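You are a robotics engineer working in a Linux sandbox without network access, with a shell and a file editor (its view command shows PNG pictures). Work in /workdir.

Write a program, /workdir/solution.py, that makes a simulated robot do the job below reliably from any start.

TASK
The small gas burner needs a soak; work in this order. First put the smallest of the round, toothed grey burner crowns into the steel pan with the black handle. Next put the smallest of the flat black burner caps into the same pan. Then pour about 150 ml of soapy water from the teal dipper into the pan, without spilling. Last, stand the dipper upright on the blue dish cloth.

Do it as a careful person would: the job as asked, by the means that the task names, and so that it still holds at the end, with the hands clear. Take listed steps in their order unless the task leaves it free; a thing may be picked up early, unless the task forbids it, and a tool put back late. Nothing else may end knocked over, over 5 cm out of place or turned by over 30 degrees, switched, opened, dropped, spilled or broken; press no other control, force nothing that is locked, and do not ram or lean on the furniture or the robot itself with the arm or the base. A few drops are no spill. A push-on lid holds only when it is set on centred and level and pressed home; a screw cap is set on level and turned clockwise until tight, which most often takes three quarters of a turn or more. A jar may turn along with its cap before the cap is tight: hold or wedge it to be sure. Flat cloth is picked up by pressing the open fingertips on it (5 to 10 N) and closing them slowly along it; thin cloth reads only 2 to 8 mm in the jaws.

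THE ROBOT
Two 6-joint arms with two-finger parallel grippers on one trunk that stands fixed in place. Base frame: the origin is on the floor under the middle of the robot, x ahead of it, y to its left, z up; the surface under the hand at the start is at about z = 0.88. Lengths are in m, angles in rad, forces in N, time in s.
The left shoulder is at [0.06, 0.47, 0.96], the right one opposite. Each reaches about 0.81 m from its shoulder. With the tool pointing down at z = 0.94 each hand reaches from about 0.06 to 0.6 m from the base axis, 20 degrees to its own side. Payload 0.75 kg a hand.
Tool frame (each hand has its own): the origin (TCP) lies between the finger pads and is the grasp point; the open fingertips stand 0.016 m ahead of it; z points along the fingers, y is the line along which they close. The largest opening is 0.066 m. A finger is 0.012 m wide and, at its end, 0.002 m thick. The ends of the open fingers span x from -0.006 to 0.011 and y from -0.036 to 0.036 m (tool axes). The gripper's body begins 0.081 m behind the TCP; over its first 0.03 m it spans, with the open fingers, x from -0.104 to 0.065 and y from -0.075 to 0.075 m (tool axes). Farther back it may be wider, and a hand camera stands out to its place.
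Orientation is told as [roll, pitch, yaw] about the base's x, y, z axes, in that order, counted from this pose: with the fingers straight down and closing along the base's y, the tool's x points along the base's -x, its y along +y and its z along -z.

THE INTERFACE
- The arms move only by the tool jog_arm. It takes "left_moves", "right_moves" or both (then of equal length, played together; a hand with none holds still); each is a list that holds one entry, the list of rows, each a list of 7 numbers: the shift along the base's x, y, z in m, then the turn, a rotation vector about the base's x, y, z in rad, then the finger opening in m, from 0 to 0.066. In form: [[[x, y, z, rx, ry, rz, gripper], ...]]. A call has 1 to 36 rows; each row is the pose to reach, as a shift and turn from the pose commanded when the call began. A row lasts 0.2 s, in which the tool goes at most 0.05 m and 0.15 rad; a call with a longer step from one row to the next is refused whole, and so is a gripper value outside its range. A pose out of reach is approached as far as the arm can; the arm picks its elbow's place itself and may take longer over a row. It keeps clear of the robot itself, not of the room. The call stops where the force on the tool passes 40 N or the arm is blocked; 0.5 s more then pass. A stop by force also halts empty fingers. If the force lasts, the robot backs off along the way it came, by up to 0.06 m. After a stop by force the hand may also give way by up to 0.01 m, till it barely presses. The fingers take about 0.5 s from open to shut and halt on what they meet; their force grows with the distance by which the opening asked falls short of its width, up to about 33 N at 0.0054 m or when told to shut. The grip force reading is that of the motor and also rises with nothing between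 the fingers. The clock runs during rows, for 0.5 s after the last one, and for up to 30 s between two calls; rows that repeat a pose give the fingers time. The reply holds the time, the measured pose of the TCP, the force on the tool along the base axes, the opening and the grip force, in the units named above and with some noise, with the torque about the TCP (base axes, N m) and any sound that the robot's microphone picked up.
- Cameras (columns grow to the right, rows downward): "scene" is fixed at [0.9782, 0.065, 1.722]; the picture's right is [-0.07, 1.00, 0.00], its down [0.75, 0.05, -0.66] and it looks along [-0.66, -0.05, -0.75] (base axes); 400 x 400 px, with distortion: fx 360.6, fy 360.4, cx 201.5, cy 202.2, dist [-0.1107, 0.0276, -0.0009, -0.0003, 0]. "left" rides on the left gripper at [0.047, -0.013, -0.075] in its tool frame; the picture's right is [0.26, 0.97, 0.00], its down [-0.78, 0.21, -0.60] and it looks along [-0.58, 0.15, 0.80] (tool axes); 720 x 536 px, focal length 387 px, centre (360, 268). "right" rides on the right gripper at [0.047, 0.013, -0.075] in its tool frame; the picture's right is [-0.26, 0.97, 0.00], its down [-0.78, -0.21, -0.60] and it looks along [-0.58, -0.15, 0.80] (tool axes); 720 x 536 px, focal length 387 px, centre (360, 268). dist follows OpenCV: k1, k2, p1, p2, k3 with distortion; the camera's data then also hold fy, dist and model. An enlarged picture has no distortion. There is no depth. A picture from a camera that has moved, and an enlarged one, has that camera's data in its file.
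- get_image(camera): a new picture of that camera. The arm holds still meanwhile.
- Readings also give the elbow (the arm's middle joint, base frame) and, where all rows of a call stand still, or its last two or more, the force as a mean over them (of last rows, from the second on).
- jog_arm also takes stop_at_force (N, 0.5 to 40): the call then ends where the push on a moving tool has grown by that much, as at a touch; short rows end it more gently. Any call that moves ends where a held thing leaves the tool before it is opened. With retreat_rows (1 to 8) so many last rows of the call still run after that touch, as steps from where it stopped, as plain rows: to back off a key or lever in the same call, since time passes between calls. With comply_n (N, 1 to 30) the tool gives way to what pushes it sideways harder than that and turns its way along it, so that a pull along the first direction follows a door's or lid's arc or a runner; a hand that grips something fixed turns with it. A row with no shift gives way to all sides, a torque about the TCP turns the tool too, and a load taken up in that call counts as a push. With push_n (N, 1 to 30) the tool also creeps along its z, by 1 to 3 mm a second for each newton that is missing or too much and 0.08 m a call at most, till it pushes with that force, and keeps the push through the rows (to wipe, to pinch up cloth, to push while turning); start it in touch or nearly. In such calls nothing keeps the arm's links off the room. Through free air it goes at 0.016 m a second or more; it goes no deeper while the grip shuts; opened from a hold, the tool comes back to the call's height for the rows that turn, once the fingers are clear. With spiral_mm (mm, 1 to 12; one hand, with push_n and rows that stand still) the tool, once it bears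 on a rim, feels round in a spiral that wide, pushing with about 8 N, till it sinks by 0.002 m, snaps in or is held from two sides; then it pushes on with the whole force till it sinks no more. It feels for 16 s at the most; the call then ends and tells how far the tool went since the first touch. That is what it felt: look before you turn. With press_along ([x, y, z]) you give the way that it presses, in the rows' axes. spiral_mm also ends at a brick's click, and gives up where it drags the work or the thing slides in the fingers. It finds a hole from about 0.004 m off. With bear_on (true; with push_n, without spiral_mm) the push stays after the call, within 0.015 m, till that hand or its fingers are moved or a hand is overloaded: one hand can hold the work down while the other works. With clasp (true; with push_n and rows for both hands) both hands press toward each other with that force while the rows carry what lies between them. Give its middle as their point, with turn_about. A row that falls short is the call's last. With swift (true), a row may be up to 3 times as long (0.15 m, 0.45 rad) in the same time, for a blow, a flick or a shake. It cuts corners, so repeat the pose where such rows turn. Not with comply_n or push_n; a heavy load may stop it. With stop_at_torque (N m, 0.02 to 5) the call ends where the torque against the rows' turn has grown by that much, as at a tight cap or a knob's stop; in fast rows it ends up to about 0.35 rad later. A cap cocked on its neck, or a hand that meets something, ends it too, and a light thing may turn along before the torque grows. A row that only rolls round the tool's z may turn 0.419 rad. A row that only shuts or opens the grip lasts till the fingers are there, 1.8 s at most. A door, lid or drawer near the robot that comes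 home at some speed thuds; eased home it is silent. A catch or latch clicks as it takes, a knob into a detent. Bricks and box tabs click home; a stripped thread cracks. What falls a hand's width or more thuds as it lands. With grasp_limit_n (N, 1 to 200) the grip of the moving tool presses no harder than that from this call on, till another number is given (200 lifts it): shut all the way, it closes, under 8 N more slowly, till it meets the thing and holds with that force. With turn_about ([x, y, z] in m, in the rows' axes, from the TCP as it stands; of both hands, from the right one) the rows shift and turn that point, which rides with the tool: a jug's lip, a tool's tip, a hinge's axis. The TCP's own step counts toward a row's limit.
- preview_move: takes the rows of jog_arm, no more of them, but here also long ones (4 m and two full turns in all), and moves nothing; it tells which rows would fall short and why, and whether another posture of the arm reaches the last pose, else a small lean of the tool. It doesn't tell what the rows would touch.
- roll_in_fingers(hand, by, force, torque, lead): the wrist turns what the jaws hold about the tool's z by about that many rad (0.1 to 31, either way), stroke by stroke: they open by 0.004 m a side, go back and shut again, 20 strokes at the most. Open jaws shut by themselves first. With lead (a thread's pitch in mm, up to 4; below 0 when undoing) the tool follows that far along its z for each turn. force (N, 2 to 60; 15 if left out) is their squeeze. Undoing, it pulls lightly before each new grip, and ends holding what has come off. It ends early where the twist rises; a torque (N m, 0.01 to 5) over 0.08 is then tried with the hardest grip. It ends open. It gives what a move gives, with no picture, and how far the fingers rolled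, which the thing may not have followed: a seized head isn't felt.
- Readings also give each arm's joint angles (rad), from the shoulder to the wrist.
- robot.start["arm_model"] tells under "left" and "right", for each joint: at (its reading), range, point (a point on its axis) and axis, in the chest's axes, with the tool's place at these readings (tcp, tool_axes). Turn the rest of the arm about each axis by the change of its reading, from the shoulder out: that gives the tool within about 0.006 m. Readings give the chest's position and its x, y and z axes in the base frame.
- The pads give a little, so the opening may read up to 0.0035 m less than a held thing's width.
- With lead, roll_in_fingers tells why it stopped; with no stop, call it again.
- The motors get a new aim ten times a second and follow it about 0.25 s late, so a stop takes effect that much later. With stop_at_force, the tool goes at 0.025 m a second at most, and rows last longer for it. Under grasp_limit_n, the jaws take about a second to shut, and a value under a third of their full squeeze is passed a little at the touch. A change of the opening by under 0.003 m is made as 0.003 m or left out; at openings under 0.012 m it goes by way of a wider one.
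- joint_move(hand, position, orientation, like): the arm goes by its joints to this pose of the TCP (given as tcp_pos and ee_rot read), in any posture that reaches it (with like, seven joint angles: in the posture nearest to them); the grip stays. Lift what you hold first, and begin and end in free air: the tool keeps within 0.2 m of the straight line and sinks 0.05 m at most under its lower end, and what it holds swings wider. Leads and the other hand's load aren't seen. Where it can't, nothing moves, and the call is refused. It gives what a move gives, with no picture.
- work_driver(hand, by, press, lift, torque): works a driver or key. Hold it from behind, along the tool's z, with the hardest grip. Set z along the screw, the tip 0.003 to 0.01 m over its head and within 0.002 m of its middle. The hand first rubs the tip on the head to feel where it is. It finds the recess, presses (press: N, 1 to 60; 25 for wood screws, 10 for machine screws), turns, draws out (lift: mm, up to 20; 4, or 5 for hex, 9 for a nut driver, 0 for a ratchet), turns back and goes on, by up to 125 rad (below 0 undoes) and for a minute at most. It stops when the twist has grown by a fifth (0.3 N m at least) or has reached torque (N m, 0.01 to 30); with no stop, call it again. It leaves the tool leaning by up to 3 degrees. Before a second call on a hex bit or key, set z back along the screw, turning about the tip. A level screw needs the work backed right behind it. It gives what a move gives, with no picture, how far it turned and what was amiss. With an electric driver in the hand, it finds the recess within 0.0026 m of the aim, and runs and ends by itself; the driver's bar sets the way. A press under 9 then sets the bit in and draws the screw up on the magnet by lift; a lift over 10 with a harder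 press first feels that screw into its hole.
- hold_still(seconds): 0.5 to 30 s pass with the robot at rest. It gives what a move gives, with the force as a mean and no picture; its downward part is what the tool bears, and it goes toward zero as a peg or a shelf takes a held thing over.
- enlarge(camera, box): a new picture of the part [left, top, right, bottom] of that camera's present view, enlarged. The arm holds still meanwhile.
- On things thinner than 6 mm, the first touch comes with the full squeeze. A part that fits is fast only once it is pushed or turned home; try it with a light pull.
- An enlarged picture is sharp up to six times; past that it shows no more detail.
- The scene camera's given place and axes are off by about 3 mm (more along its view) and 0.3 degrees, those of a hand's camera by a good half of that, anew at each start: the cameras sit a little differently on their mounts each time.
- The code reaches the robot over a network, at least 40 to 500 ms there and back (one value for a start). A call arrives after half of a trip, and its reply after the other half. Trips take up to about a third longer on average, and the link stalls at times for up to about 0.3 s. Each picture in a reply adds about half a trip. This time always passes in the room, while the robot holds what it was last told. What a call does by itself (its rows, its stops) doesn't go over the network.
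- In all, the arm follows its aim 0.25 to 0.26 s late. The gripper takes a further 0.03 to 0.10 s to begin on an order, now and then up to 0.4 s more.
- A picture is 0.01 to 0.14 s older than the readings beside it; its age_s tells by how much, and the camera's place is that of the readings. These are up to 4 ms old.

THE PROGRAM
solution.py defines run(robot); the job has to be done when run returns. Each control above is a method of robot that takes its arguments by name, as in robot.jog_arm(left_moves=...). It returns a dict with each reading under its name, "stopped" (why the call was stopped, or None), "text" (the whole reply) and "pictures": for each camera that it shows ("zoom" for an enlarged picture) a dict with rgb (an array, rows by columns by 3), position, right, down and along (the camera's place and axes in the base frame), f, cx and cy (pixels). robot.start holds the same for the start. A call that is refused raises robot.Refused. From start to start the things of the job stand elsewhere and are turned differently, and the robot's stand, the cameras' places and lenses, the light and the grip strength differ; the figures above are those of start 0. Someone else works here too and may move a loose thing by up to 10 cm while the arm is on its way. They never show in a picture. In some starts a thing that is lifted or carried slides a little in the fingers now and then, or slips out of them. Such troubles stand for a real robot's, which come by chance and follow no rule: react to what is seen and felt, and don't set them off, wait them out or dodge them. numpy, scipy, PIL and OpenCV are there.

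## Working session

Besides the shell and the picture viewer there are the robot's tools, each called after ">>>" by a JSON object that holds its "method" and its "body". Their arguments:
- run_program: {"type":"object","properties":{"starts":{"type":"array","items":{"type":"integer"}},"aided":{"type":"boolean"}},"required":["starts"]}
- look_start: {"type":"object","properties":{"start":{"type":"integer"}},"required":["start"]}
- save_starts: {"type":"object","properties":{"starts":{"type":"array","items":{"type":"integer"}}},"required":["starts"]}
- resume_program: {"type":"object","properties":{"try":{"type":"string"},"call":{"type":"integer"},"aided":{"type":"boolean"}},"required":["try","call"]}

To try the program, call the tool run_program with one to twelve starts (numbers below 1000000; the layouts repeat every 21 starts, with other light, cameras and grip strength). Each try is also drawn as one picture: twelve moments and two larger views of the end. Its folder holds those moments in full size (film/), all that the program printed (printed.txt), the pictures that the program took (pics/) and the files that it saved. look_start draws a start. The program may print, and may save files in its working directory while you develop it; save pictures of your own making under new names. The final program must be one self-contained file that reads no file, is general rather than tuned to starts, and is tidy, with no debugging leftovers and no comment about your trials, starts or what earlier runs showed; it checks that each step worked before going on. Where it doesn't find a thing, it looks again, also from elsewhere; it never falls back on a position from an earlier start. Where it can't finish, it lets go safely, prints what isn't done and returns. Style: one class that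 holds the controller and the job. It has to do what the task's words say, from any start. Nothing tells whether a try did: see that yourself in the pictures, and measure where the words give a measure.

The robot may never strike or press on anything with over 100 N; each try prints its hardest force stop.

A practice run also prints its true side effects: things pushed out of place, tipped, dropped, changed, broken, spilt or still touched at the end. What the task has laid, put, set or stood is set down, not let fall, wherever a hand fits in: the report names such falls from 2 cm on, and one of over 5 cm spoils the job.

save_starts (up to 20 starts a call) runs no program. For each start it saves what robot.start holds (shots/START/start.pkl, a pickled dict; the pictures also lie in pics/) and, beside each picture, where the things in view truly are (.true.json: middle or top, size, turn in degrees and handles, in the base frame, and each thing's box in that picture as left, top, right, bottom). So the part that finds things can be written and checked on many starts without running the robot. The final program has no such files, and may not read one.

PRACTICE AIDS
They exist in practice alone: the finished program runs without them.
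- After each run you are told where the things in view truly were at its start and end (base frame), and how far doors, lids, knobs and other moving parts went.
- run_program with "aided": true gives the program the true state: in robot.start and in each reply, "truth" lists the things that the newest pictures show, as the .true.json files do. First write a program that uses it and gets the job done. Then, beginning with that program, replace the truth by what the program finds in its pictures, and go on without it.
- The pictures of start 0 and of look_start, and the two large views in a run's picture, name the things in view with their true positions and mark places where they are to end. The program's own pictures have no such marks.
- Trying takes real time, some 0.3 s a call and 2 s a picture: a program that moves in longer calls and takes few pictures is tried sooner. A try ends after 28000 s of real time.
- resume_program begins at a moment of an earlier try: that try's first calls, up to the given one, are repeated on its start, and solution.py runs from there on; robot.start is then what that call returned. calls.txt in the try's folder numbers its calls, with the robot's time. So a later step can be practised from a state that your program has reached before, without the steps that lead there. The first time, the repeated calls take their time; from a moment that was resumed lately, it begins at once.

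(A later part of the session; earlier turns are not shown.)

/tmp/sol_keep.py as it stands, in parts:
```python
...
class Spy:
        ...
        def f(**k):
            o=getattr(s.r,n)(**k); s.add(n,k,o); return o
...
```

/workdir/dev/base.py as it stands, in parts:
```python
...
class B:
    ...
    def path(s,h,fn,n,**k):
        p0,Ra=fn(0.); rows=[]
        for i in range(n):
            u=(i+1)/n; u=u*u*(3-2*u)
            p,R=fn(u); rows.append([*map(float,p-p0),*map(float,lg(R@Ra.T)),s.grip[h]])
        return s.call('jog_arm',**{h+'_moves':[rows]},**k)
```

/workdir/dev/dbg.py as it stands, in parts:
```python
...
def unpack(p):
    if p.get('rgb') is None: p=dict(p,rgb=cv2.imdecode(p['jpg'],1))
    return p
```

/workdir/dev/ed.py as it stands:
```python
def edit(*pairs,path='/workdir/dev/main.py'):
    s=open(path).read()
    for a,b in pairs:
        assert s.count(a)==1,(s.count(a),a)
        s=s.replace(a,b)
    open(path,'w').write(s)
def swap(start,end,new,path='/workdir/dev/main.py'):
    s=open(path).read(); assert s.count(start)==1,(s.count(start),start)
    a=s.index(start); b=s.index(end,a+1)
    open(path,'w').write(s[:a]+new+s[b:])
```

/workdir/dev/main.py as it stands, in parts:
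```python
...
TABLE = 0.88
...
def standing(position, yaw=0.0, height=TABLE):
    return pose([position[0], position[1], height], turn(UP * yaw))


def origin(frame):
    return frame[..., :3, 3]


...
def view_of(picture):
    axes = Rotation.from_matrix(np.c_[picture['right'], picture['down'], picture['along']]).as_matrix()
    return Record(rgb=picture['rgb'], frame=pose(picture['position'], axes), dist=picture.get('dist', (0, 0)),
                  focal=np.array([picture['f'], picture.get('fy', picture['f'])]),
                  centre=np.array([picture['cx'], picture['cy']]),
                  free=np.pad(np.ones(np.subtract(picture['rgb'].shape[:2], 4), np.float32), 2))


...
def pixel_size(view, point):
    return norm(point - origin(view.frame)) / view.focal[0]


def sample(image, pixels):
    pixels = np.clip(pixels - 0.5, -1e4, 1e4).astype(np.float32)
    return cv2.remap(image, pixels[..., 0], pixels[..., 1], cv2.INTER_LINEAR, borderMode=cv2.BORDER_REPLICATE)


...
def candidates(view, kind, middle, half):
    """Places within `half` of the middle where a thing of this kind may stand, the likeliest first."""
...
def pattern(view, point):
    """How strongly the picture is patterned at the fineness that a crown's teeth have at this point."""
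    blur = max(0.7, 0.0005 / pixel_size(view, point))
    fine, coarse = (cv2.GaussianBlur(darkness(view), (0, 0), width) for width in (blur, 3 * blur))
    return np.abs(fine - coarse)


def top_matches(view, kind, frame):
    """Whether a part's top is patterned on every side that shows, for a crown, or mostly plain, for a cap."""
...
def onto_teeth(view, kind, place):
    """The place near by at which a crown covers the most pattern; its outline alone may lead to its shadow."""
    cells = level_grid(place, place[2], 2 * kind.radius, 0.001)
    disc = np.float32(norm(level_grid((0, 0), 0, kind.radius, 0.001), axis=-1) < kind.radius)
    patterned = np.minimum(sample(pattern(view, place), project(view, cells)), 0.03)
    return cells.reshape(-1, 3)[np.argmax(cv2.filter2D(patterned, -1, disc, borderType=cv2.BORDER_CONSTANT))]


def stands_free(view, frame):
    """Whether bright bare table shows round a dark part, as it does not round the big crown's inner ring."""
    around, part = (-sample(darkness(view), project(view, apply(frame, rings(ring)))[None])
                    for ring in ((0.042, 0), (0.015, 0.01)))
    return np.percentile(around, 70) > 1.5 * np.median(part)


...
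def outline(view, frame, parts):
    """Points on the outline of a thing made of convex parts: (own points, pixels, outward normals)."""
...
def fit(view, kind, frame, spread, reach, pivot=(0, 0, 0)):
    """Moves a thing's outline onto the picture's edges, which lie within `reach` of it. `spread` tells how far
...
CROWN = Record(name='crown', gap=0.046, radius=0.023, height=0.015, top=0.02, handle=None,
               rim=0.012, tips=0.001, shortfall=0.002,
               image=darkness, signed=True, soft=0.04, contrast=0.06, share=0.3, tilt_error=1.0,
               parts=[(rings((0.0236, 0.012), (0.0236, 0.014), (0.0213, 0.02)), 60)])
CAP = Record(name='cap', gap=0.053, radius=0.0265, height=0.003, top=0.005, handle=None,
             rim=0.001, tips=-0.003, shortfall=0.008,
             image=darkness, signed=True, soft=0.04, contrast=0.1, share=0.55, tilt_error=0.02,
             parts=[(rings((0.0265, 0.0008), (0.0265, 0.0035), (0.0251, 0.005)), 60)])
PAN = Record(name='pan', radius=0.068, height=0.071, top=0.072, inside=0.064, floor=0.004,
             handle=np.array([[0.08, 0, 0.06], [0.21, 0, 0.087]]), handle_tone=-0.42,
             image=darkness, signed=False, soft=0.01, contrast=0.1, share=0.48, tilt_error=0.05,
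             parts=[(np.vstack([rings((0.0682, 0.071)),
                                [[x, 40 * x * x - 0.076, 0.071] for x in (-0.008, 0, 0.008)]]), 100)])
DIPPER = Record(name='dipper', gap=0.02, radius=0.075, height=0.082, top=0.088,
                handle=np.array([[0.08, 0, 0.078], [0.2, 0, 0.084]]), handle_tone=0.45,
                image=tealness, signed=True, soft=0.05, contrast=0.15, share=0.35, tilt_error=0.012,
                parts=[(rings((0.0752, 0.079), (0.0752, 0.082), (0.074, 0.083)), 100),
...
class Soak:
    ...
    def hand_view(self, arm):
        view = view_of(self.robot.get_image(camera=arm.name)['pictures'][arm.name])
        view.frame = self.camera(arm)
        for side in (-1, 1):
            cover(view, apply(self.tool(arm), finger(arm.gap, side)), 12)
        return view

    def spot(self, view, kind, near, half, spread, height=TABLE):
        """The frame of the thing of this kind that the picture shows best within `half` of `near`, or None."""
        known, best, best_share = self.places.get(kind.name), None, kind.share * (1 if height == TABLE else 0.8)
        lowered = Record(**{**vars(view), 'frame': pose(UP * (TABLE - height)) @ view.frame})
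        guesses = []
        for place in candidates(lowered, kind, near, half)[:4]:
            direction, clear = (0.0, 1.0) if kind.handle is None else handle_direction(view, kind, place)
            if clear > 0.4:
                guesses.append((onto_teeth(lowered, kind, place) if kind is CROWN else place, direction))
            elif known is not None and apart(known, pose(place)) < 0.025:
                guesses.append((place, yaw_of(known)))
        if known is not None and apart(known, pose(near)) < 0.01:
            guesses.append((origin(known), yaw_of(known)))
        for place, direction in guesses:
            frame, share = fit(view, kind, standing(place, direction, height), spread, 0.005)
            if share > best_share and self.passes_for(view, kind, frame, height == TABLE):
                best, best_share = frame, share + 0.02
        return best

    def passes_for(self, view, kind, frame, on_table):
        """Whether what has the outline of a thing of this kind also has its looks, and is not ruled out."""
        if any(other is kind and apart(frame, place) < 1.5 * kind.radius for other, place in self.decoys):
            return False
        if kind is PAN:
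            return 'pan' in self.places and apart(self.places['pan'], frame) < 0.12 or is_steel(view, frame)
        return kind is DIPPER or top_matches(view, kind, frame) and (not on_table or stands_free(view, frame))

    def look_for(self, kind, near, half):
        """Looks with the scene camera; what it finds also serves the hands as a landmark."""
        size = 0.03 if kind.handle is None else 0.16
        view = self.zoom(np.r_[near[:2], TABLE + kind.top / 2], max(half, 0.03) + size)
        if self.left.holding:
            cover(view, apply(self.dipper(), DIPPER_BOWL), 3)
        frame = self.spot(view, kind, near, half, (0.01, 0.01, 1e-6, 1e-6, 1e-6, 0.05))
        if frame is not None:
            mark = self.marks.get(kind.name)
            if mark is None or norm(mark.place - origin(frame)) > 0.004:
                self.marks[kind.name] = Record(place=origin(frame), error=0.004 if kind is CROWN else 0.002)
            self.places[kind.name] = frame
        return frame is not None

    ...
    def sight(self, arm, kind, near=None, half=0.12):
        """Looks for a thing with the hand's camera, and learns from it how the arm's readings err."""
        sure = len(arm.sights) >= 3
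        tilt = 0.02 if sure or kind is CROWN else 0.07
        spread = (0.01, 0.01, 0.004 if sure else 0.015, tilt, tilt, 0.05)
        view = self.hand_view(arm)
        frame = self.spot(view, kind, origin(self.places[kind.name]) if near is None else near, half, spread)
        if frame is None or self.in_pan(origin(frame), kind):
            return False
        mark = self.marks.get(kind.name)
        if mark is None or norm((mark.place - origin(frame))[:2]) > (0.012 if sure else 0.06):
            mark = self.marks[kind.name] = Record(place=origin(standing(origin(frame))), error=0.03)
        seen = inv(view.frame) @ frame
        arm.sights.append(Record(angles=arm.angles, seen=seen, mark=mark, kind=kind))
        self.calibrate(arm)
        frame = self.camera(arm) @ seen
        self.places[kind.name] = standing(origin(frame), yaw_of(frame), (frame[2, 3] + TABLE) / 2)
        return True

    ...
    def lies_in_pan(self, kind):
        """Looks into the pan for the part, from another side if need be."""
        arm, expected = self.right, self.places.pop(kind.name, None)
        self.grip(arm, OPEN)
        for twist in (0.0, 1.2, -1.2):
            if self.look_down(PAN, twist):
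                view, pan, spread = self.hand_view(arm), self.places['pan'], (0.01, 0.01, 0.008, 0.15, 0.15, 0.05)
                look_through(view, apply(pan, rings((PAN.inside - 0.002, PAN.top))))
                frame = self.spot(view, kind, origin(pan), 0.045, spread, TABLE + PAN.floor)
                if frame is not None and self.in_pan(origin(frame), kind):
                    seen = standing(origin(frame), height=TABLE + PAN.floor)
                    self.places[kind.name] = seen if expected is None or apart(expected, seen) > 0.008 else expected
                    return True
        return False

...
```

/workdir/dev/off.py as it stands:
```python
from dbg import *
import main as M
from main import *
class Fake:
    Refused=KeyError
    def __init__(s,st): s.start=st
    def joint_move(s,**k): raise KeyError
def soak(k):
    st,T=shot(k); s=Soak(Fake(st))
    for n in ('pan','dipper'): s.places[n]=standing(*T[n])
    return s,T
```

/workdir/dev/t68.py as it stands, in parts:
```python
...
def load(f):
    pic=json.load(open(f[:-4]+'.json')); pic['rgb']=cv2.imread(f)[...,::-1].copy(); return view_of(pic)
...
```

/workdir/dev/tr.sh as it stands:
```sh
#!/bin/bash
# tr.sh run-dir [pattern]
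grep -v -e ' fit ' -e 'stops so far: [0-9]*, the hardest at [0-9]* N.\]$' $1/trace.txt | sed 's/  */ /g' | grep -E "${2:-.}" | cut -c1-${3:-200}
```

```bash
cd /workdir/dev; cat > t75.py <<'E'
from t68 import *
SP=(0.01,0.01,1e-6,1e-6,1e-6,0.05)
def feat(v,fr):
    _,px,nm=outline(v,fr,CROWN.parts); sz=pixel_size(v,origin(fr))
    band=px[:,None]+nm[:,None]*np.linspace(.004,.012,9)[:,None]/sz
    P=sample(pattern(v,origin(fr)),band); ok=sample(v.free,band).min(1)>.99
    m=np.median(P,1)[ok]
    if len(m)<5: return np.zeros(4)
    return np.r_[np.mean(m>.014),np.mean(m>.02),np.percentile(P[ok],[70,80])]
def true(d):
    k=int(d.split('start')[1]); s,T=soak(k%21); L=pickle.load(open(d+'/log.pkl','rb')); out=[]; best={}
    for F in pickle.load(open(d+'/fits.pkl','rb')):
        if F[1]=='crown' and F[5]>.45 and norm((origin(F[4])-T['pan'][0])[:2])>.07 and F[5]>best.get(F[0],(0,)*6)[5]: best[F[0]]=F
    for n,F in best.items():
        cam,pic=list(L[n][2]['pictures'].items())[0]; v=view_of(unpack(pic)); v.frame=F[2]
        if top_matches(v,CROWN,F[4]): out.append((d[-12:],n,cam,origin(F[4]),F[5],feat(v,F[4])))
    return out
def false(f):
    k=int(f.split('start')[1].split('/')[0]); s,T=soak(k%21); out=[]
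    v=load(f); px=(np.array(v.rgb.shape[1::-1])/2-v.centre)/v.focal; a=v.frame[:3,:3]@np.r_[px,1]
    c=origin(v.frame)+a*(TABLE-v.frame[2,3])/a[2]
    for p in candidates(v,CROWN,c,.05 if 'zoom' in f else .2)[:6]:
        fr,sh=fit(v,CROWN,standing(onto_teeth(v,CROWN,p)),SP if 'zoom' in f else (.01,.01,.015,.02,.02,.05),.005)
        if sh>.28 and top_matches(v,CROWN,fr) and stands_free(v,fr):
            out.append((f[-25:],norm((origin(fr)-T['crown'][0])[:2])<.04,origin(fr),sh,feat(v,fr)))
    return out
if __name__=='__main__':
    D=[d for d in sorted(glob.glob('/workdir/runs/*_*')) if os.path.exists(d+'/fits.pkl') and 29<=int(d.split('/')[-1][:3])<=49]
    with Pool(2) as p:
        R=sum(p.map(true,D),[]); Fa=sum(p.map(false,sorted(glob.glob('/workdir/runs/050_start234/pics/*_[zr]*.png')+glob.glob('/workdir/runs/051*/pics/*_z*.png'))),[])
    print(len(R)); print(np.percentile([o[5] for o in R],[50,90,99,100],axis=0).round(3))
    for o in sorted(R,key=lambda o:-o[5][1])[:8]: print(o[0],o[1],o[2],o[3].round(2),round(o[4],2),o[5].round(3))
    print('true in 051',np.max([o[4] for o in Fa if o[1]],0))
    B=[o for o in Fa if not o[1]]; print(len(B)); print(np.percentile([[o[3],*o[4]] for o in B],[0,10,50,90,100],axis=0).round(3))
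    for o in sorted(B,key=lambda o:o[4][1])[:10]: print(o[0],o[2].round(2),round(o[3],2),o[4].round(3))
E
python t75.py
```

```text
366
[[0.067 0.033 0.007 0.009]
 [0.3   0.225 0.013 0.024]
 [0.395 0.356 0.027 0.057]
 [0.483 0.45  0.047 0.085]]
030_start114 14 zoom [ 0.33 -0.14  0.88] 0.73 [0.483 0.45  0.04  0.059]
038_start171 28 zoom [ 0.29 -0.13  0.88] 0.56 [0.483 0.417 0.047 0.085]
029_start108 28 zoom [ 0.26 -0.14  0.88] 0.65 [0.417 0.383 0.027 0.057]
029_start108 16 zoom [ 0.26 -0.14  0.88] 0.65 [0.417 0.367 0.025 0.052]
030_start119 16 zoom [ 0.28 -0.11  0.88] 0.62 [0.367 0.35  0.028 0.056]
038_start161 16 zoom [ 0.29 -0.1   0.88] 0.63 [0.367 0.35  0.026 0.053]
038_start161 37 zoom [ 0.29 -0.1   0.88] 0.63 [0.367 0.35  0.028 0.054]
038_start161 46 zoom [ 0.29 -0.1   0.88] 0.65 [0.367 0.35  0.027 0.055]
true in 051 [0.4667 0.45   0.0352 0.0504]
59
[[0.283 0.283 0.183 0.015 0.021]
 [0.304 0.38  0.247 0.019 0.028]
 [0.367 0.621 0.407 0.029 0.038]
 [0.436 0.793 0.713 0.053 0.073]
 [0.5   1.    0.857 0.071 0.091]]
tart228/pics/016_zoom.png [ 0.64 -0.48  0.88] 0.3 [0.283 0.183 0.015 0.021]
art234/pics/063_right.png [ 0.78 -0.21  0.88] 0.32 [0.383 0.2   0.019 0.026]
art234/pics/097_right.png [ 0.77 -0.21  0.88] 0.3 [0.417 0.217 0.019 0.025]
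tart234/pics/079_zoom.png [ 0.76 -0.19  0.88] 0.45 [0.483 0.233 0.023 0.032]
art234/pics/106_right.png [ 0.74 -0.21  0.88] 0.43 [0.367 0.233 0.019 0.028]
art234/pics/106_right.png [ 0.79 -0.21  0.86] 0.4 [0.317 0.233 0.016 0.028]
art234/pics/090_right.png [ 0.77 -0.21  0.88] 0.35 [0.433 0.25  0.021 0.028]
art234/pics/120_right.png [1.14 0.03 0.88] 0.42 [0.35  0.267 0.019 0.031]
art234/pics/047_right.png [ 0.74 -0.21  0.88] 0.33 [0.35  0.283 0.018 0.028]
art234/pics/053_right.png [ 0.76 -0.21  0.88] 0.35 [0.45  0.283 0.02  0.027]
```

```bash
cd /workdir/dev; cat > fix30.py <<'E'
from ed import *
edit(("""               rim=0.012, tips=0.001, shortfall=0.002,
               image=darkness, signed=True, soft=0.04, contrast=0.06, share=0.3, tilt_error=1.0,""",
      """               rim=0.012, tips=0.001, shortfall=0.002, scene_share=0.33, hand_share=0.54,
               image=darkness, signed=True, soft=0.04, contrast=0.06, tilt_error=1.0,"""),
     ("""             rim=0.001, tips=-0.003, shortfall=0.008,
             image=darkness, signed=True, soft=0.04, contrast=0.1, share=0.55, tilt_error=0.02,""",
      """             rim=0.001, tips=-0.003, shortfall=0.008, scene_share=0.55, hand_share=0.55,
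             image=darkness, signed=True, soft=0.04, contrast=0.1, tilt_error=0.02,"""),
     ("inside=0.064, floor=0.004,\n", "inside=0.064, floor=0.004,\n"),
     ("handle_tone=-0.42,\n", "handle_tone=-0.42, scene_share=0.48, hand_share=0.48,\n"),
     ("contrast=0.1, share=0.48, tilt_error", "contrast=0.1, tilt_error"),
     ("height=0.082, top=0.088,\n", "height=0.082, top=0.088, scene_share=0.35, hand_share=0.35,\n"),
     ("contrast=0.15, share=0.35, tilt_error", "contrast=0.15, tilt_error"),
     ("handle_tone=-0.42, scene_share=0.48, hand_share=0.48,\n", "handle_tone=-0.42,\n"),
     ("inside=0.064, floor=0.004,\n", "inside=0.064, floor=0.004,\n             scene_share=0.48, hand_share=0.48,\n"),
     ("""    def spot(self, view, kind, near, half, spread, height=TABLE):
        \"\"\"The frame of the thing of this kind that the picture shows best within `half` of `near`, or None.\"\"\"
        known, best, best_share = self.places.get(kind.name), None, kind.share * (1 if height == TABLE else 0.8)
""", """    def spot(self, view, kind, near, half, spread, least_share, height=TABLE):
        \"\"\"The frame of the thing of this kind that the picture shows best within `half` of `near`,
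        or None if less than `least_share` of its outline shows.\"\"\"
        known, best = self.places.get(kind.name), None
"""),
     ("""            if share > best_share and self.passes_for(view, kind, frame, height == TABLE):
                best, best_share = frame, share + 0.02""", """            if share > least_share and self.passes_for(view, kind, frame, height == TABLE):
                best, least_share = frame, share + 0.02"""),
     ("(0.01, 0.01, 1e-6, 1e-6, 1e-6, 0.05))\n        if frame is not None:\n            mark", "(0.01, 0.01, 1e-6, 1e-6, 1e-6, 0.05), kind.scene_share)\n        if frame is not None:\n            mark"),
     ("""        view = self.hand_view(arm)
        frame = self.spot(view, kind, origin(self.places[kind.name]) if near is None else near, half, spread)
""", """        view, near = self.hand_view(arm), origin(self.places[kind.name]) if near is None else near
        frame = self.spot(view, kind, near, half, spread, kind.hand_share)
"""),
     ("0.045, spread, TABLE + PAN.floor)", "0.045, spread, 0.8 * kind.hand_share, TABLE + PAN.floor)"))
E
python fix30.py; awk 'length>120' main.py; grep -n "\.share" main.py; sed -n '/^CROWN = /,/^KINDS/p' main.py; cat main.py harness.py > ../solution.py
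```

```text
CROWN = Record(name='crown', gap=0.046, radius=0.023, height=0.015, top=0.02, handle=None,
               rim=0.012, tips=0.001, shortfall=0.002, scene_share=0.33, hand_share=0.54,
               image=darkness, signed=True, soft=0.04, contrast=0.06, tilt_error=1.0,
               parts=[(rings((0.0236, 0.012), (0.0236, 0.014), (0.0213, 0.02)), 60)])
CAP = Record(name='cap', gap=0.053, radius=0.0265, height=0.003, top=0.005, handle=None,
             rim=0.001, tips=-0.003, shortfall=0.008, scene_share=0.55, hand_share=0.55,
             image=darkness, signed=True, soft=0.04, contrast=0.1, tilt_error=0.02,
             parts=[(rings((0.0265, 0.0008), (0.0265, 0.0035), (0.0251, 0.005)), 60)])
PAN = Record(name='pan', radius=0.068, height=0.071, top=0.072, inside=0.064, floor=0.004,
             scene_share=0.48, hand_share=0.48,
             handle=np.array([[0.08, 0, 0.06], [0.21, 0, 0.087]]), handle_tone=-0.42,
             image=darkness, signed=False, soft=0.01, contrast=0.1, tilt_error=0.05,
             parts=[(np.vstack([rings((0.0682, 0.071)),
                                [[x, 40 * x * x - 0.076, 0.071] for x in (-0.008, 0, 0.008)]]), 100)])
DIPPER = Record(name='dipper', gap=0.02, radius=0.075, height=0.082, top=0.088, scene_share=0.35, hand_share=0.35,
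                handle=np.array([[0.08, 0, 0.078], [0.2, 0, 0.084]]), handle_tone=0.45,
                image=tealness, signed=True, soft=0.05, contrast=0.15, tilt_error=0.012,
                parts=[(rings((0.0752, 0.079), (0.0752, 0.082), (0.074, 0.083)), 100),
                       (rings((0.071, 0.078), (0.0563, 0.0025), (0.0538, 0)), 100),
                       (np.array([[x, side * width, z] for x, width, heights in
                                  ((0.08, 0.011, (0.0745, 0.0825)), (0.19, 0.0131, (0.0815, 0.0863)))
                                  for side in (-1, 1) for z in heights]), 60)])
KINDS = {kind.name: kind for kind in (CROWN, CAP, PAN, DIPPER)}
```

>>> {"method": "run_program", "body": {"starts": [234,228,233], "aided": true}}

```text
start 234: the program ran to its end; ended at 373 s after 193 calls; force stops 0; side effects: none; picture: runs/052_start234/film.png
truly, at the start (base frame, m): small burner crown middle [0.26, -0.129, 0.89], turned -133.0 degrees; milk pan middle [0.515, -0.064, 0.929], turned 0.0 degrees; small burner cap middle [0.392, -0.267, 0.882], turned -164.0 degrees; water dipper middle [0.322, 0.182, 0.925], turned -99.0 degrees; dish cloth middle [0.628, 0.113, 0.881], its own corners [[0.521, 0.209, 0.881], [0.529, 0.013, 0.881], [0.728, 0.02, 0.881], [0.72, 0.217, 0.881]], 100% lying open
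truly, at the end (base frame, m): small burner crown middle [0.445, -0.06, 0.897], turned 18.0 degrees; milk pan middle [0.515, -0.064, 0.929], turned 0.0 degrees; water dipper middle [0.574, 0.152, 0.926], turned 150.0 degrees; dish cloth middle [0.628, 0.113, 0.881], its own corners [[0.521, 0.209, 0.881], [0.529, 0.012, 0.881], [0.728, 0.02, 0.881], [0.72, 0.217, 0.881]], 100% lying open; wok burner ring middle [0.615, -0.528, 0.883], turned -90.0 degrees
truly, parts that move: top drawer slides from 0 (shut) to 475 (open) mm: 0 at the start, 0 to 0 on the way, 0 at the end
Done; about 160 ml were poured.

start 228: the program ran to its end; ended at 345 s after 180 calls; force stops 0; side effects: none; picture: runs/052_start228/film.png
truly, at the start (base frame, m): small burner crown middle [0.363, -0.237, 0.89], turned 178.0 degrees; milk pan middle [0.515, -0.014, 0.929], turned 0.0 degrees; small burner cap middle [0.439, -0.207, 0.882], turned 169.0 degrees; water dipper middle [0.335, 0.309, 0.925], turned 54.0 degrees; dish cloth middle [0.628, 0.163, 0.881], its own corners [[0.521, 0.259, 0.881], [0.529, 0.063, 0.881], [0.728, 0.07, 0.881], [0.72, 0.267, 0.881]], 100% lying open
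truly, at the end (base frame, m): milk pan middle [0.515, -0.014, 0.929], turned 4.0 degrees; water dipper middle [0.573, 0.201, 0.926], turned 152.0 degrees; dish cloth middle [0.628, 0.163, 0.881], its own corners [[0.521, 0.259, 0.881], [0.529, 0.063, 0.881], [0.728, 0.07, 0.881], [0.72, 0.267, 0.881]], 100% lying open; top drawer middle [0.467, 0.425, 0.756], slid to 0.0 (shut 0.0, open 0.475); wok burner ring middle [0.615, -0.478, 0.883], turned -90.0 degrees
truly, parts that move: top drawer slides from 0 (shut) to 475 (open) mm: 0 at the start, 0 to 0 on the way, 0 at the end
Done; about 153 ml were poured.

start 233: the program ran to its end; ended at 333 s after 175 calls; force stops 0; side effects: none; picture: runs/052_start233/film.png
truly, at the start (base frame, m): small burner crown middle [0.28, -0.223, 0.89], turned -93.0 degrees; milk pan middle [0.515, -0.064, 0.929], turned 0.0 degrees; small burner cap middle [0.443, -0.236, 0.882], turned 179.0 degrees; water dipper middle [0.322, 0.261, 0.925], turned 97.0 degrees; dish cloth middle [0.628, 0.113, 0.881], its own corners [[0.521, 0.209, 0.881], [0.529, 0.013, 0.881], [0.728, 0.02, 0.881], [0.72, 0.217, 0.881]], 100% lying open
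truly, at the end (base frame, m): small burner crown middle [0.439, -0.064, 0.897], turned 113.0 degrees; milk pan middle [0.515, -0.064, 0.929], turned 0.0 degrees; small burner cap middle [0.457, -0.031, 0.895], turned 62.0 degrees; water dipper middle [0.574, 0.151, 0.926], turned 151.0 degrees; dish cloth middle [0.628, 0.113, 0.881], its own corners [[0.522, 0.209, 0.881], [0.529, 0.013, 0.881], [0.728, 0.02, 0.881], [0.72, 0.217, 0.881]], 100% lying open; wok burner ring middle [0.615, -0.528, 0.883], turned -90.0 degrees
truly, parts that move: top drawer slides from 0 (shut) to 475 (open) mm: 0 at the start, 0 to 0 on the way, 0 at the end
Done; about 136 ml were poured.
```

```bash
cd /workdir/dev; python - <<'E'
from off import *
L=pickle.load(open('/workdir/runs/052_start228/log.pkl','rb')); last=None
for n,(name,k,o) in enumerate(L):
    T={t['name']:t for t in o.get('truth',[])}
    if 'milk pan' in T:
        t=T['milk pan']; cur=(t['yaw'],tuple(t['handles'][0]))
        if cur!=last: print(n,name,o.get('time_s'),cur); last=cur
E
./tr.sh ../runs/052_start228 'range_scene|sight|set_in_pan|lies_in|look_for|plan_|hover|tip\(|gauge|confirm' 170 | head -70; cat ../runs/052_start228/pics/000_scene.json
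```

```text
0 start 0.0 (0.0, (0.6, -0.01, 0.956))
55 jog_arm 95.9 (3.0, (0.601, -0.005, 0.956))
56 jog_arm 100.2 (4.0, (0.6, -0.005, 0.956))
 [6-6 t14 c0.0] look_for(dipper, [0.323 0.405 0.962], 0.075) -> False 
 [7-7 t14 c0.1] look_for(dipper, [0.295 0.271 0.962], 0.075) -> True err [ 1.8 6.4 -0. ] yaw 53.9
 [8-8 t14 c0.1] look_for(dipper, [0.2945 0.2652 0.88 ], 0.02) -> True err [ 2. 6.5 -0. ] yaw 53.9
 [8-9 t14 c0.2] range_scene() -> None [-0.0003 0.0043 0.0051]
 [10-10 t14 c0.1] look_for(dipper, [0.2946 0.2652 0.88 ], 0.02) -> True err [ 1.8 6.5 -0. ] yaw 53.8
 [12-12 t14 c0.1] look_for(pan, [ 0.572 -0.326 0.951], 0.068) -> False 
 [13-13 t14 c0.2] look_for(pan, [ 0.592 -0.326 0.951], 0.068) -> False 
 [14-14 t14 c0.2] look_for(pan, [ 0.648 -0.092 0.951], 0.068) -> False 
 [15-15 t14 c0.2] look_for(pan, [ 0.708 -0.332 0.951], 0.068) -> False 
 [16-16 t14 c0.1] look_for(pan, [ 0.442 -0.002 0.951], 0.068) -> True err [ 1.5 8.6 -0. ] yaw -0.2
 [18-18 t14 c0.1] look_for(cap, [ 0.4395 -0.1965 0.883 ], 0.0265) -> True err [ 1.6 12.9 -0. ] yaw -0.3
 [20-20 t14 c0.1] look_for(crown, [ 0.437 -0.179 0.895], 0.023) -> False 
 [21-21 t14 c0.1] look_for(crown, [ 0.365 -0.229 0.895], 0.023) -> True err [ 1.8 12.1 -0. ] yaw 0.1
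 [24-24 t24 c0.2] sight(right, cap) -> True err [ 1.6 12.5 -0.1] yaw 0.3 dq [ 0.2 -0.2 -0.2 2.8 -1.5 -0. ] T [-0.3 4.2 0.4] m [-0.1 0.1 -0. ]
 [26-26 t30 c0.2] sight(right, cap) -> True err [ 2.1 13.8 0.1] yaw 0.7 dq [ 0.3 -0.1 -0.1 2.3 -1.6 -0.5] T [-1.5 4.6 0.9] m [-0.1 0.8 -0.2]
 [29-29 t42 c0.2] sight(right, cap) -> True err [ 0.8 13.1 -0. ] yaw -0.1 dq [ 0.2 -0.1 -0.1 2.3 -1.8 -0.5] T [-1.8 3.7 0.4] m [-0.5 1.2 -0.1]
 [31-31 t48 c0.2] sight(right, pan) -> True err [-1.6 9.6 0.6] yaw -3.7 dq [-0. 0. -0.1 2.2 -1.8 -0.4] T [-2.7 4.8 0.6] m [-0.4 1.1 -0.2]
 [30-31 t48 c0.2] confirm(pan) -> None 
 [33-33 t50 c0.1] look_for(pan, [ 0.4384 -0.0004 0.8806], 0.02) -> True err [ 1.7 8.4 -0. ] yaw -0.2
 [34-34 t50 c0.2] look_for(crown, [ 0.3648 -0.2249 0.88 ], 0.02) -> True err [ 1.8 12.3 -0. ] yaw 0.1
 [36-36 t55 c0.3] sight(right, crown) -> True err [3.3 9.6 0.8] yaw 0.1 dq [-0.1 -0.1 -0. 2.3 -1.8 -0.5] T [-2.8 5.9 0.1] m [-0.4 1.1 -0.1]
 [35-36 t55 c0.3] confirm(crown) -> None 
 [37-36 t55 c0.0] plan_pinch(crown) -> <[0.002 0.0005 0.017 ] y-165 l14.3> 
 [39-39 t61 c0.3] sight(right, crown) -> True err [ 1.7 11.1 0.3] yaw 0.1 dq [-0.1 -0.1 -0. 2.4 -1.9 -0.6] T [-2.9 4.8 -0.3] m [-0.7 1.1 -0.2]
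 [41-41 t64 c0.3] sight(right, crown) -> True err [ 1.4 11.3 0.2] yaw 0.0 dq [-0.2 -0.1 -0.1 2.6 -1.9 -0.8] T [-2.7 4.1 -0.5] m [-0.8 1.1 -0.2]
 [43-43 t66 c0.3] sight(right, crown) -> True err [ 1.2 11.1 0.4] yaw 0.2 dq [-0.2 -0.1 -0.1 2.7 -1.9 -0.9] T [-2.7 3.6 -1. ] m [-0.9 1.1 -0.2]
 [48-47 t75 c0.9] plan_setting() -> <[ 0.441 -0.0031 0.9037] y66 l12.9> 
 [50-50 t85 c0.3] look_for(pan, [ 0.4417 -0.0016 0.88 ], 0.12) -> True err [ 1.6 8.7 -0. ] yaw -0.2
 [48-56 t100 c1.3] set_in_pan(crown) -> None 
 [60-60 t115 c0.3] sight(right, pan) -> True err [-2.5 13.1 0.1] yaw 0.6 dq [-0.2 -0.1 -0.1 2.6 -1.9 -0.9] T [-3. 4.7 -0.6] m [-1. 1.1 -0.3]
 [57-61 t115 c0.4] lies_in_pan(crown) -> True err [-1.1 12.8 -1. ] yaw 0.0 true rel [2.6 3.2 5. ] tilt 0 pan [ 0.4404 -0.0162 0.88 ]
 [63-63 t118 c0.1] look_for(pan, [ 0.4378 -0.003 0.8801], 0.02) -> True err [ 1.3 9.1 -0. ] yaw 3.9
 [64-64 t118 c0.1] look_for(cap, [ 0.4398 -0.1939 0.88 ], 0.02) -> True err [ 1.6 12.9 -0. ] yaw -0.2
 [66-66 t122 c0.2] sight(right, cap) -> True err [ 4.1 12.3 -0.7] yaw 0.1 dq [-0.3 -0. -0.1 2.7 -1.9 -1. ] T [-3.2 4.4 -0.7] m [-1. 1.2 -0.2]
 [65-66 t122 c0.2] confirm(cap) -> None 
 [67-66 t122 c0.1] plan_pinch(cap) -> <[0.002 0. 0.013] y180 l14.3> 
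 [71-71 t131 c0.2] sight(right, cap) -> True err [ 2.4 13.3 -0.6] yaw 0.1 dq [-0.3 -0.1 -0.1 2.8 -1.9 -1.1] T [-2.8 4.4 -0.9] m [-1. 1.1 -0.2]
 [73-73 t134 c0.2] sight(right, cap) -> True err [ 2.1 12.3 -0.6] yaw 0.1 dq [-0.3 -0.2 -0.1 2.8 -1.8 -1.1] T [-1.9 4.7 -1.2] m [-1. 1.2 -0.2]
 [77-77 t139 c0.2] sight(right, cap) -> True err [ 2.5 12.8 -0.4] yaw 0.1 dq [-0.3 -0.3 -0. 2.9 -1.7 -1.2] T [-1.4 4.8 -1.2] m [-1. 1.1 -0.2]
 [84-83 t150 c0.8] plan_setting() -> <[0.4626 0.0025 0.923 ] y20 l21.5> 
 [86-86 t161 c0.2] look_for(pan, [ 0.4417 -0.0071 0.88 ], 0.12) -> True err [ 1.5 9.5 -0. ] yaw 4.5
 [84-91 t176 c1.2] set_in_pan(cap) -> None 
 [95-95 t189 c0.4] sight(right, pan) -> True err [-1. 14.6 -1. ] yaw 1.4 dq [-0.3 -0.3 -0. 2.9 -1.7 -1.2] T [-1.5 4. -1.8] m [-1. 1.2 -0.1]
 [92-96 t189 c0.6] lies_in_pan(cap) -> True err [-4. 9.2 0. ] yaw 0.0 true rel [33.6 9.2 4. ] tilt 22 pan [ 0.4404 -0.0162 0.88 ]
 [99-99 t199 c0.1] look_for(pan, [ 0.4394 -0.0016 0.879 ], 0.02) -> True err [ 1.4 9.3 -0. ] yaw 3.7
 [100-100 t199 c0.1] look_for(dipper, [0.2945 0.2653 0.88 ], 0.02) -> True err [ 1.9 6.5 -0. ] yaw 53.8
 [102-102 t203 c0.3] sight(left, dipper) -> True err [ 2. 6.5 -0.2] yaw 59.1 dq [ 0.4 0.1 -0.1 -6.1 0.7 -0.5] T [ -5.2 -10.9 1.2] m [-0.1 -0.2 -0.2]
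 [104-104 t209 c0.2] sight(left, dipper) -> True err [ 0.9 7.7 -0.2] yaw 58.7 dq [ 0.5 -0. -0.2 -6.5 0.8 -0.9] T [ -5.2 -13.4 1.1] m [ 0.2 -0.6 -0. ]
 [107-107 t220 c0.1] sight(left, dipper) -> True err [ 0.4 6.2 -0.1] yaw 58.0 dq [ 0.4 0.2 -0.2 -6.1 0.1 -1.5] T [-5.1 -8.6 1.1] m [ 1.1 -0.7 -0.1]
 [110-110 t225 c0.2] sight(left, dipper) -> True err [1.4 6.3 0.3] yaw 55.9 dq [ 0.2 0.5 -0.3 -5.5 -0.4 -3.7] T [-5. -3.1 0.9] m [ 1. -0.4 -0.2]
 [112-112 t228 c0.2] sight(left, dipper) -> True err [1.7 6.3 0.2] yaw 55.8 dq [ 0.2 0.5 -0.3 -5.4 -0.5 -4.1] T [-5.1 -2.4 0.8] m [ 1. -0.3 -0.2]
 [114-114 t231 c0.1] look_for(dipper, [0.2943 0.265 0.8802], 0.12) -> True err [1.7 6.3 0. ] yaw 56.0
 [116-116 t234 c0.1] look_for(dipper, [0.2943 0.265 0.8802], 0.12) -> True err [1.7 6.4 0. ] yaw 56.0
 [121-120 t240 c0.0] plan_pour() -> 0.8727 
 [121-121 t240 c0.2] look_for(pan, [ 0.4418 -0.0069 0.88 ], 0.12) -> True err [ 1.4 9.4 -0. ] yaw 4.5
 [124-124 t248 c0.3] look_for(pan, [ 0.4418 -0.0069 0.88 ], 0.12) -> True err [ 1.3 9.3 -0. ] yaw 4.4
 [127-127 t255 c0.3] look_for(pan, [ 0.4418 -0.0069 0.88 ], 0.12) -> True err [ 1.5 9.1 -0. ] yaw 4.7
 [130-130 t258 c0.3] look_for(pan, [ 0.4418 -0.0069 0.88 ], 0.12) -> True err [ 1.1 8.7 -0. ] yaw 4.9
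 [133-133 t262 c0.2] look_for(pan, [ 0.4418 -0.0069 0.88 ], 0.12) -> True err [1. 8.8 0. ] yaw 4.6
 [138-138 t268 c0.3] look_for(pan, [ 0.4418 -0.0069 0.88 ], 0.12) -> True err [ 1.1 8.7 -0. ] yaw 3.9
 [121-138 t268 c3.1] hover(0.8727) -> None 
 [139-140 t271 c0.1] gauge(0.8727) -> 553.4 poured 0 held_back -298
 [144-144 t277 c0.3] look_for(pan, [ 0.4418 -0.0069 0.88 ], 0.12) -> True err [ 1.2 8.7 -0. ] yaw 3.9
 [141-151 t304 c0.5] tip(0.8727, 0.3238, 0.5399) -> None tipped 31.66
 [154-154 t306 c0.3] look_for(pan, [ 0.4418 -0.0069 0.88 ], 0.12) -> True err [ 1.1 8.9 -0. ] yaw 4.5
 [152-154 t306 c0.3] hover(0.8727) -> None 
 [155-156 t309 c0.1] gauge(0.8727) -> 400.1 poured 153 held_back 113
 [158-157 t309 c0.0] plan_standing() -> <[0.632 0.17 0.88 ] y150 l0.0> 
 [158-158 t309 c0.3] look_for(pan, [ 0.4418 -0.0069 0.88 ], 0.12) -> True err [ 1.1 9. -0. ] yaw 4.5
 [161-161 t313 c0.3] look_for(pan, [ 0.4418 -0.0069 0.88 ], 0.12) -> True err [ 1.4 9. -0. ] yaw 3.8
{"position": [0.3188, 0.8611, 1.5282], "right": [-0.9929, -0.1186, 0.0], "down": [-0.0683, 0.5716, -0.8177], "along": [0.097, -0.8119, -0.5756], "f": 367.2, "cx": 201.5, "cy": 202.2, "fy": 367.0, "dist": [-0.1107, 0.0276, -0.0009, -0.0003, 0], "model": "radial", "age_s": 0.095}
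```

```bash
cd /workdir; cp dev/main.py solution.py; cp dev/main.py dev/main_053.py
```

```text
(no output)
```

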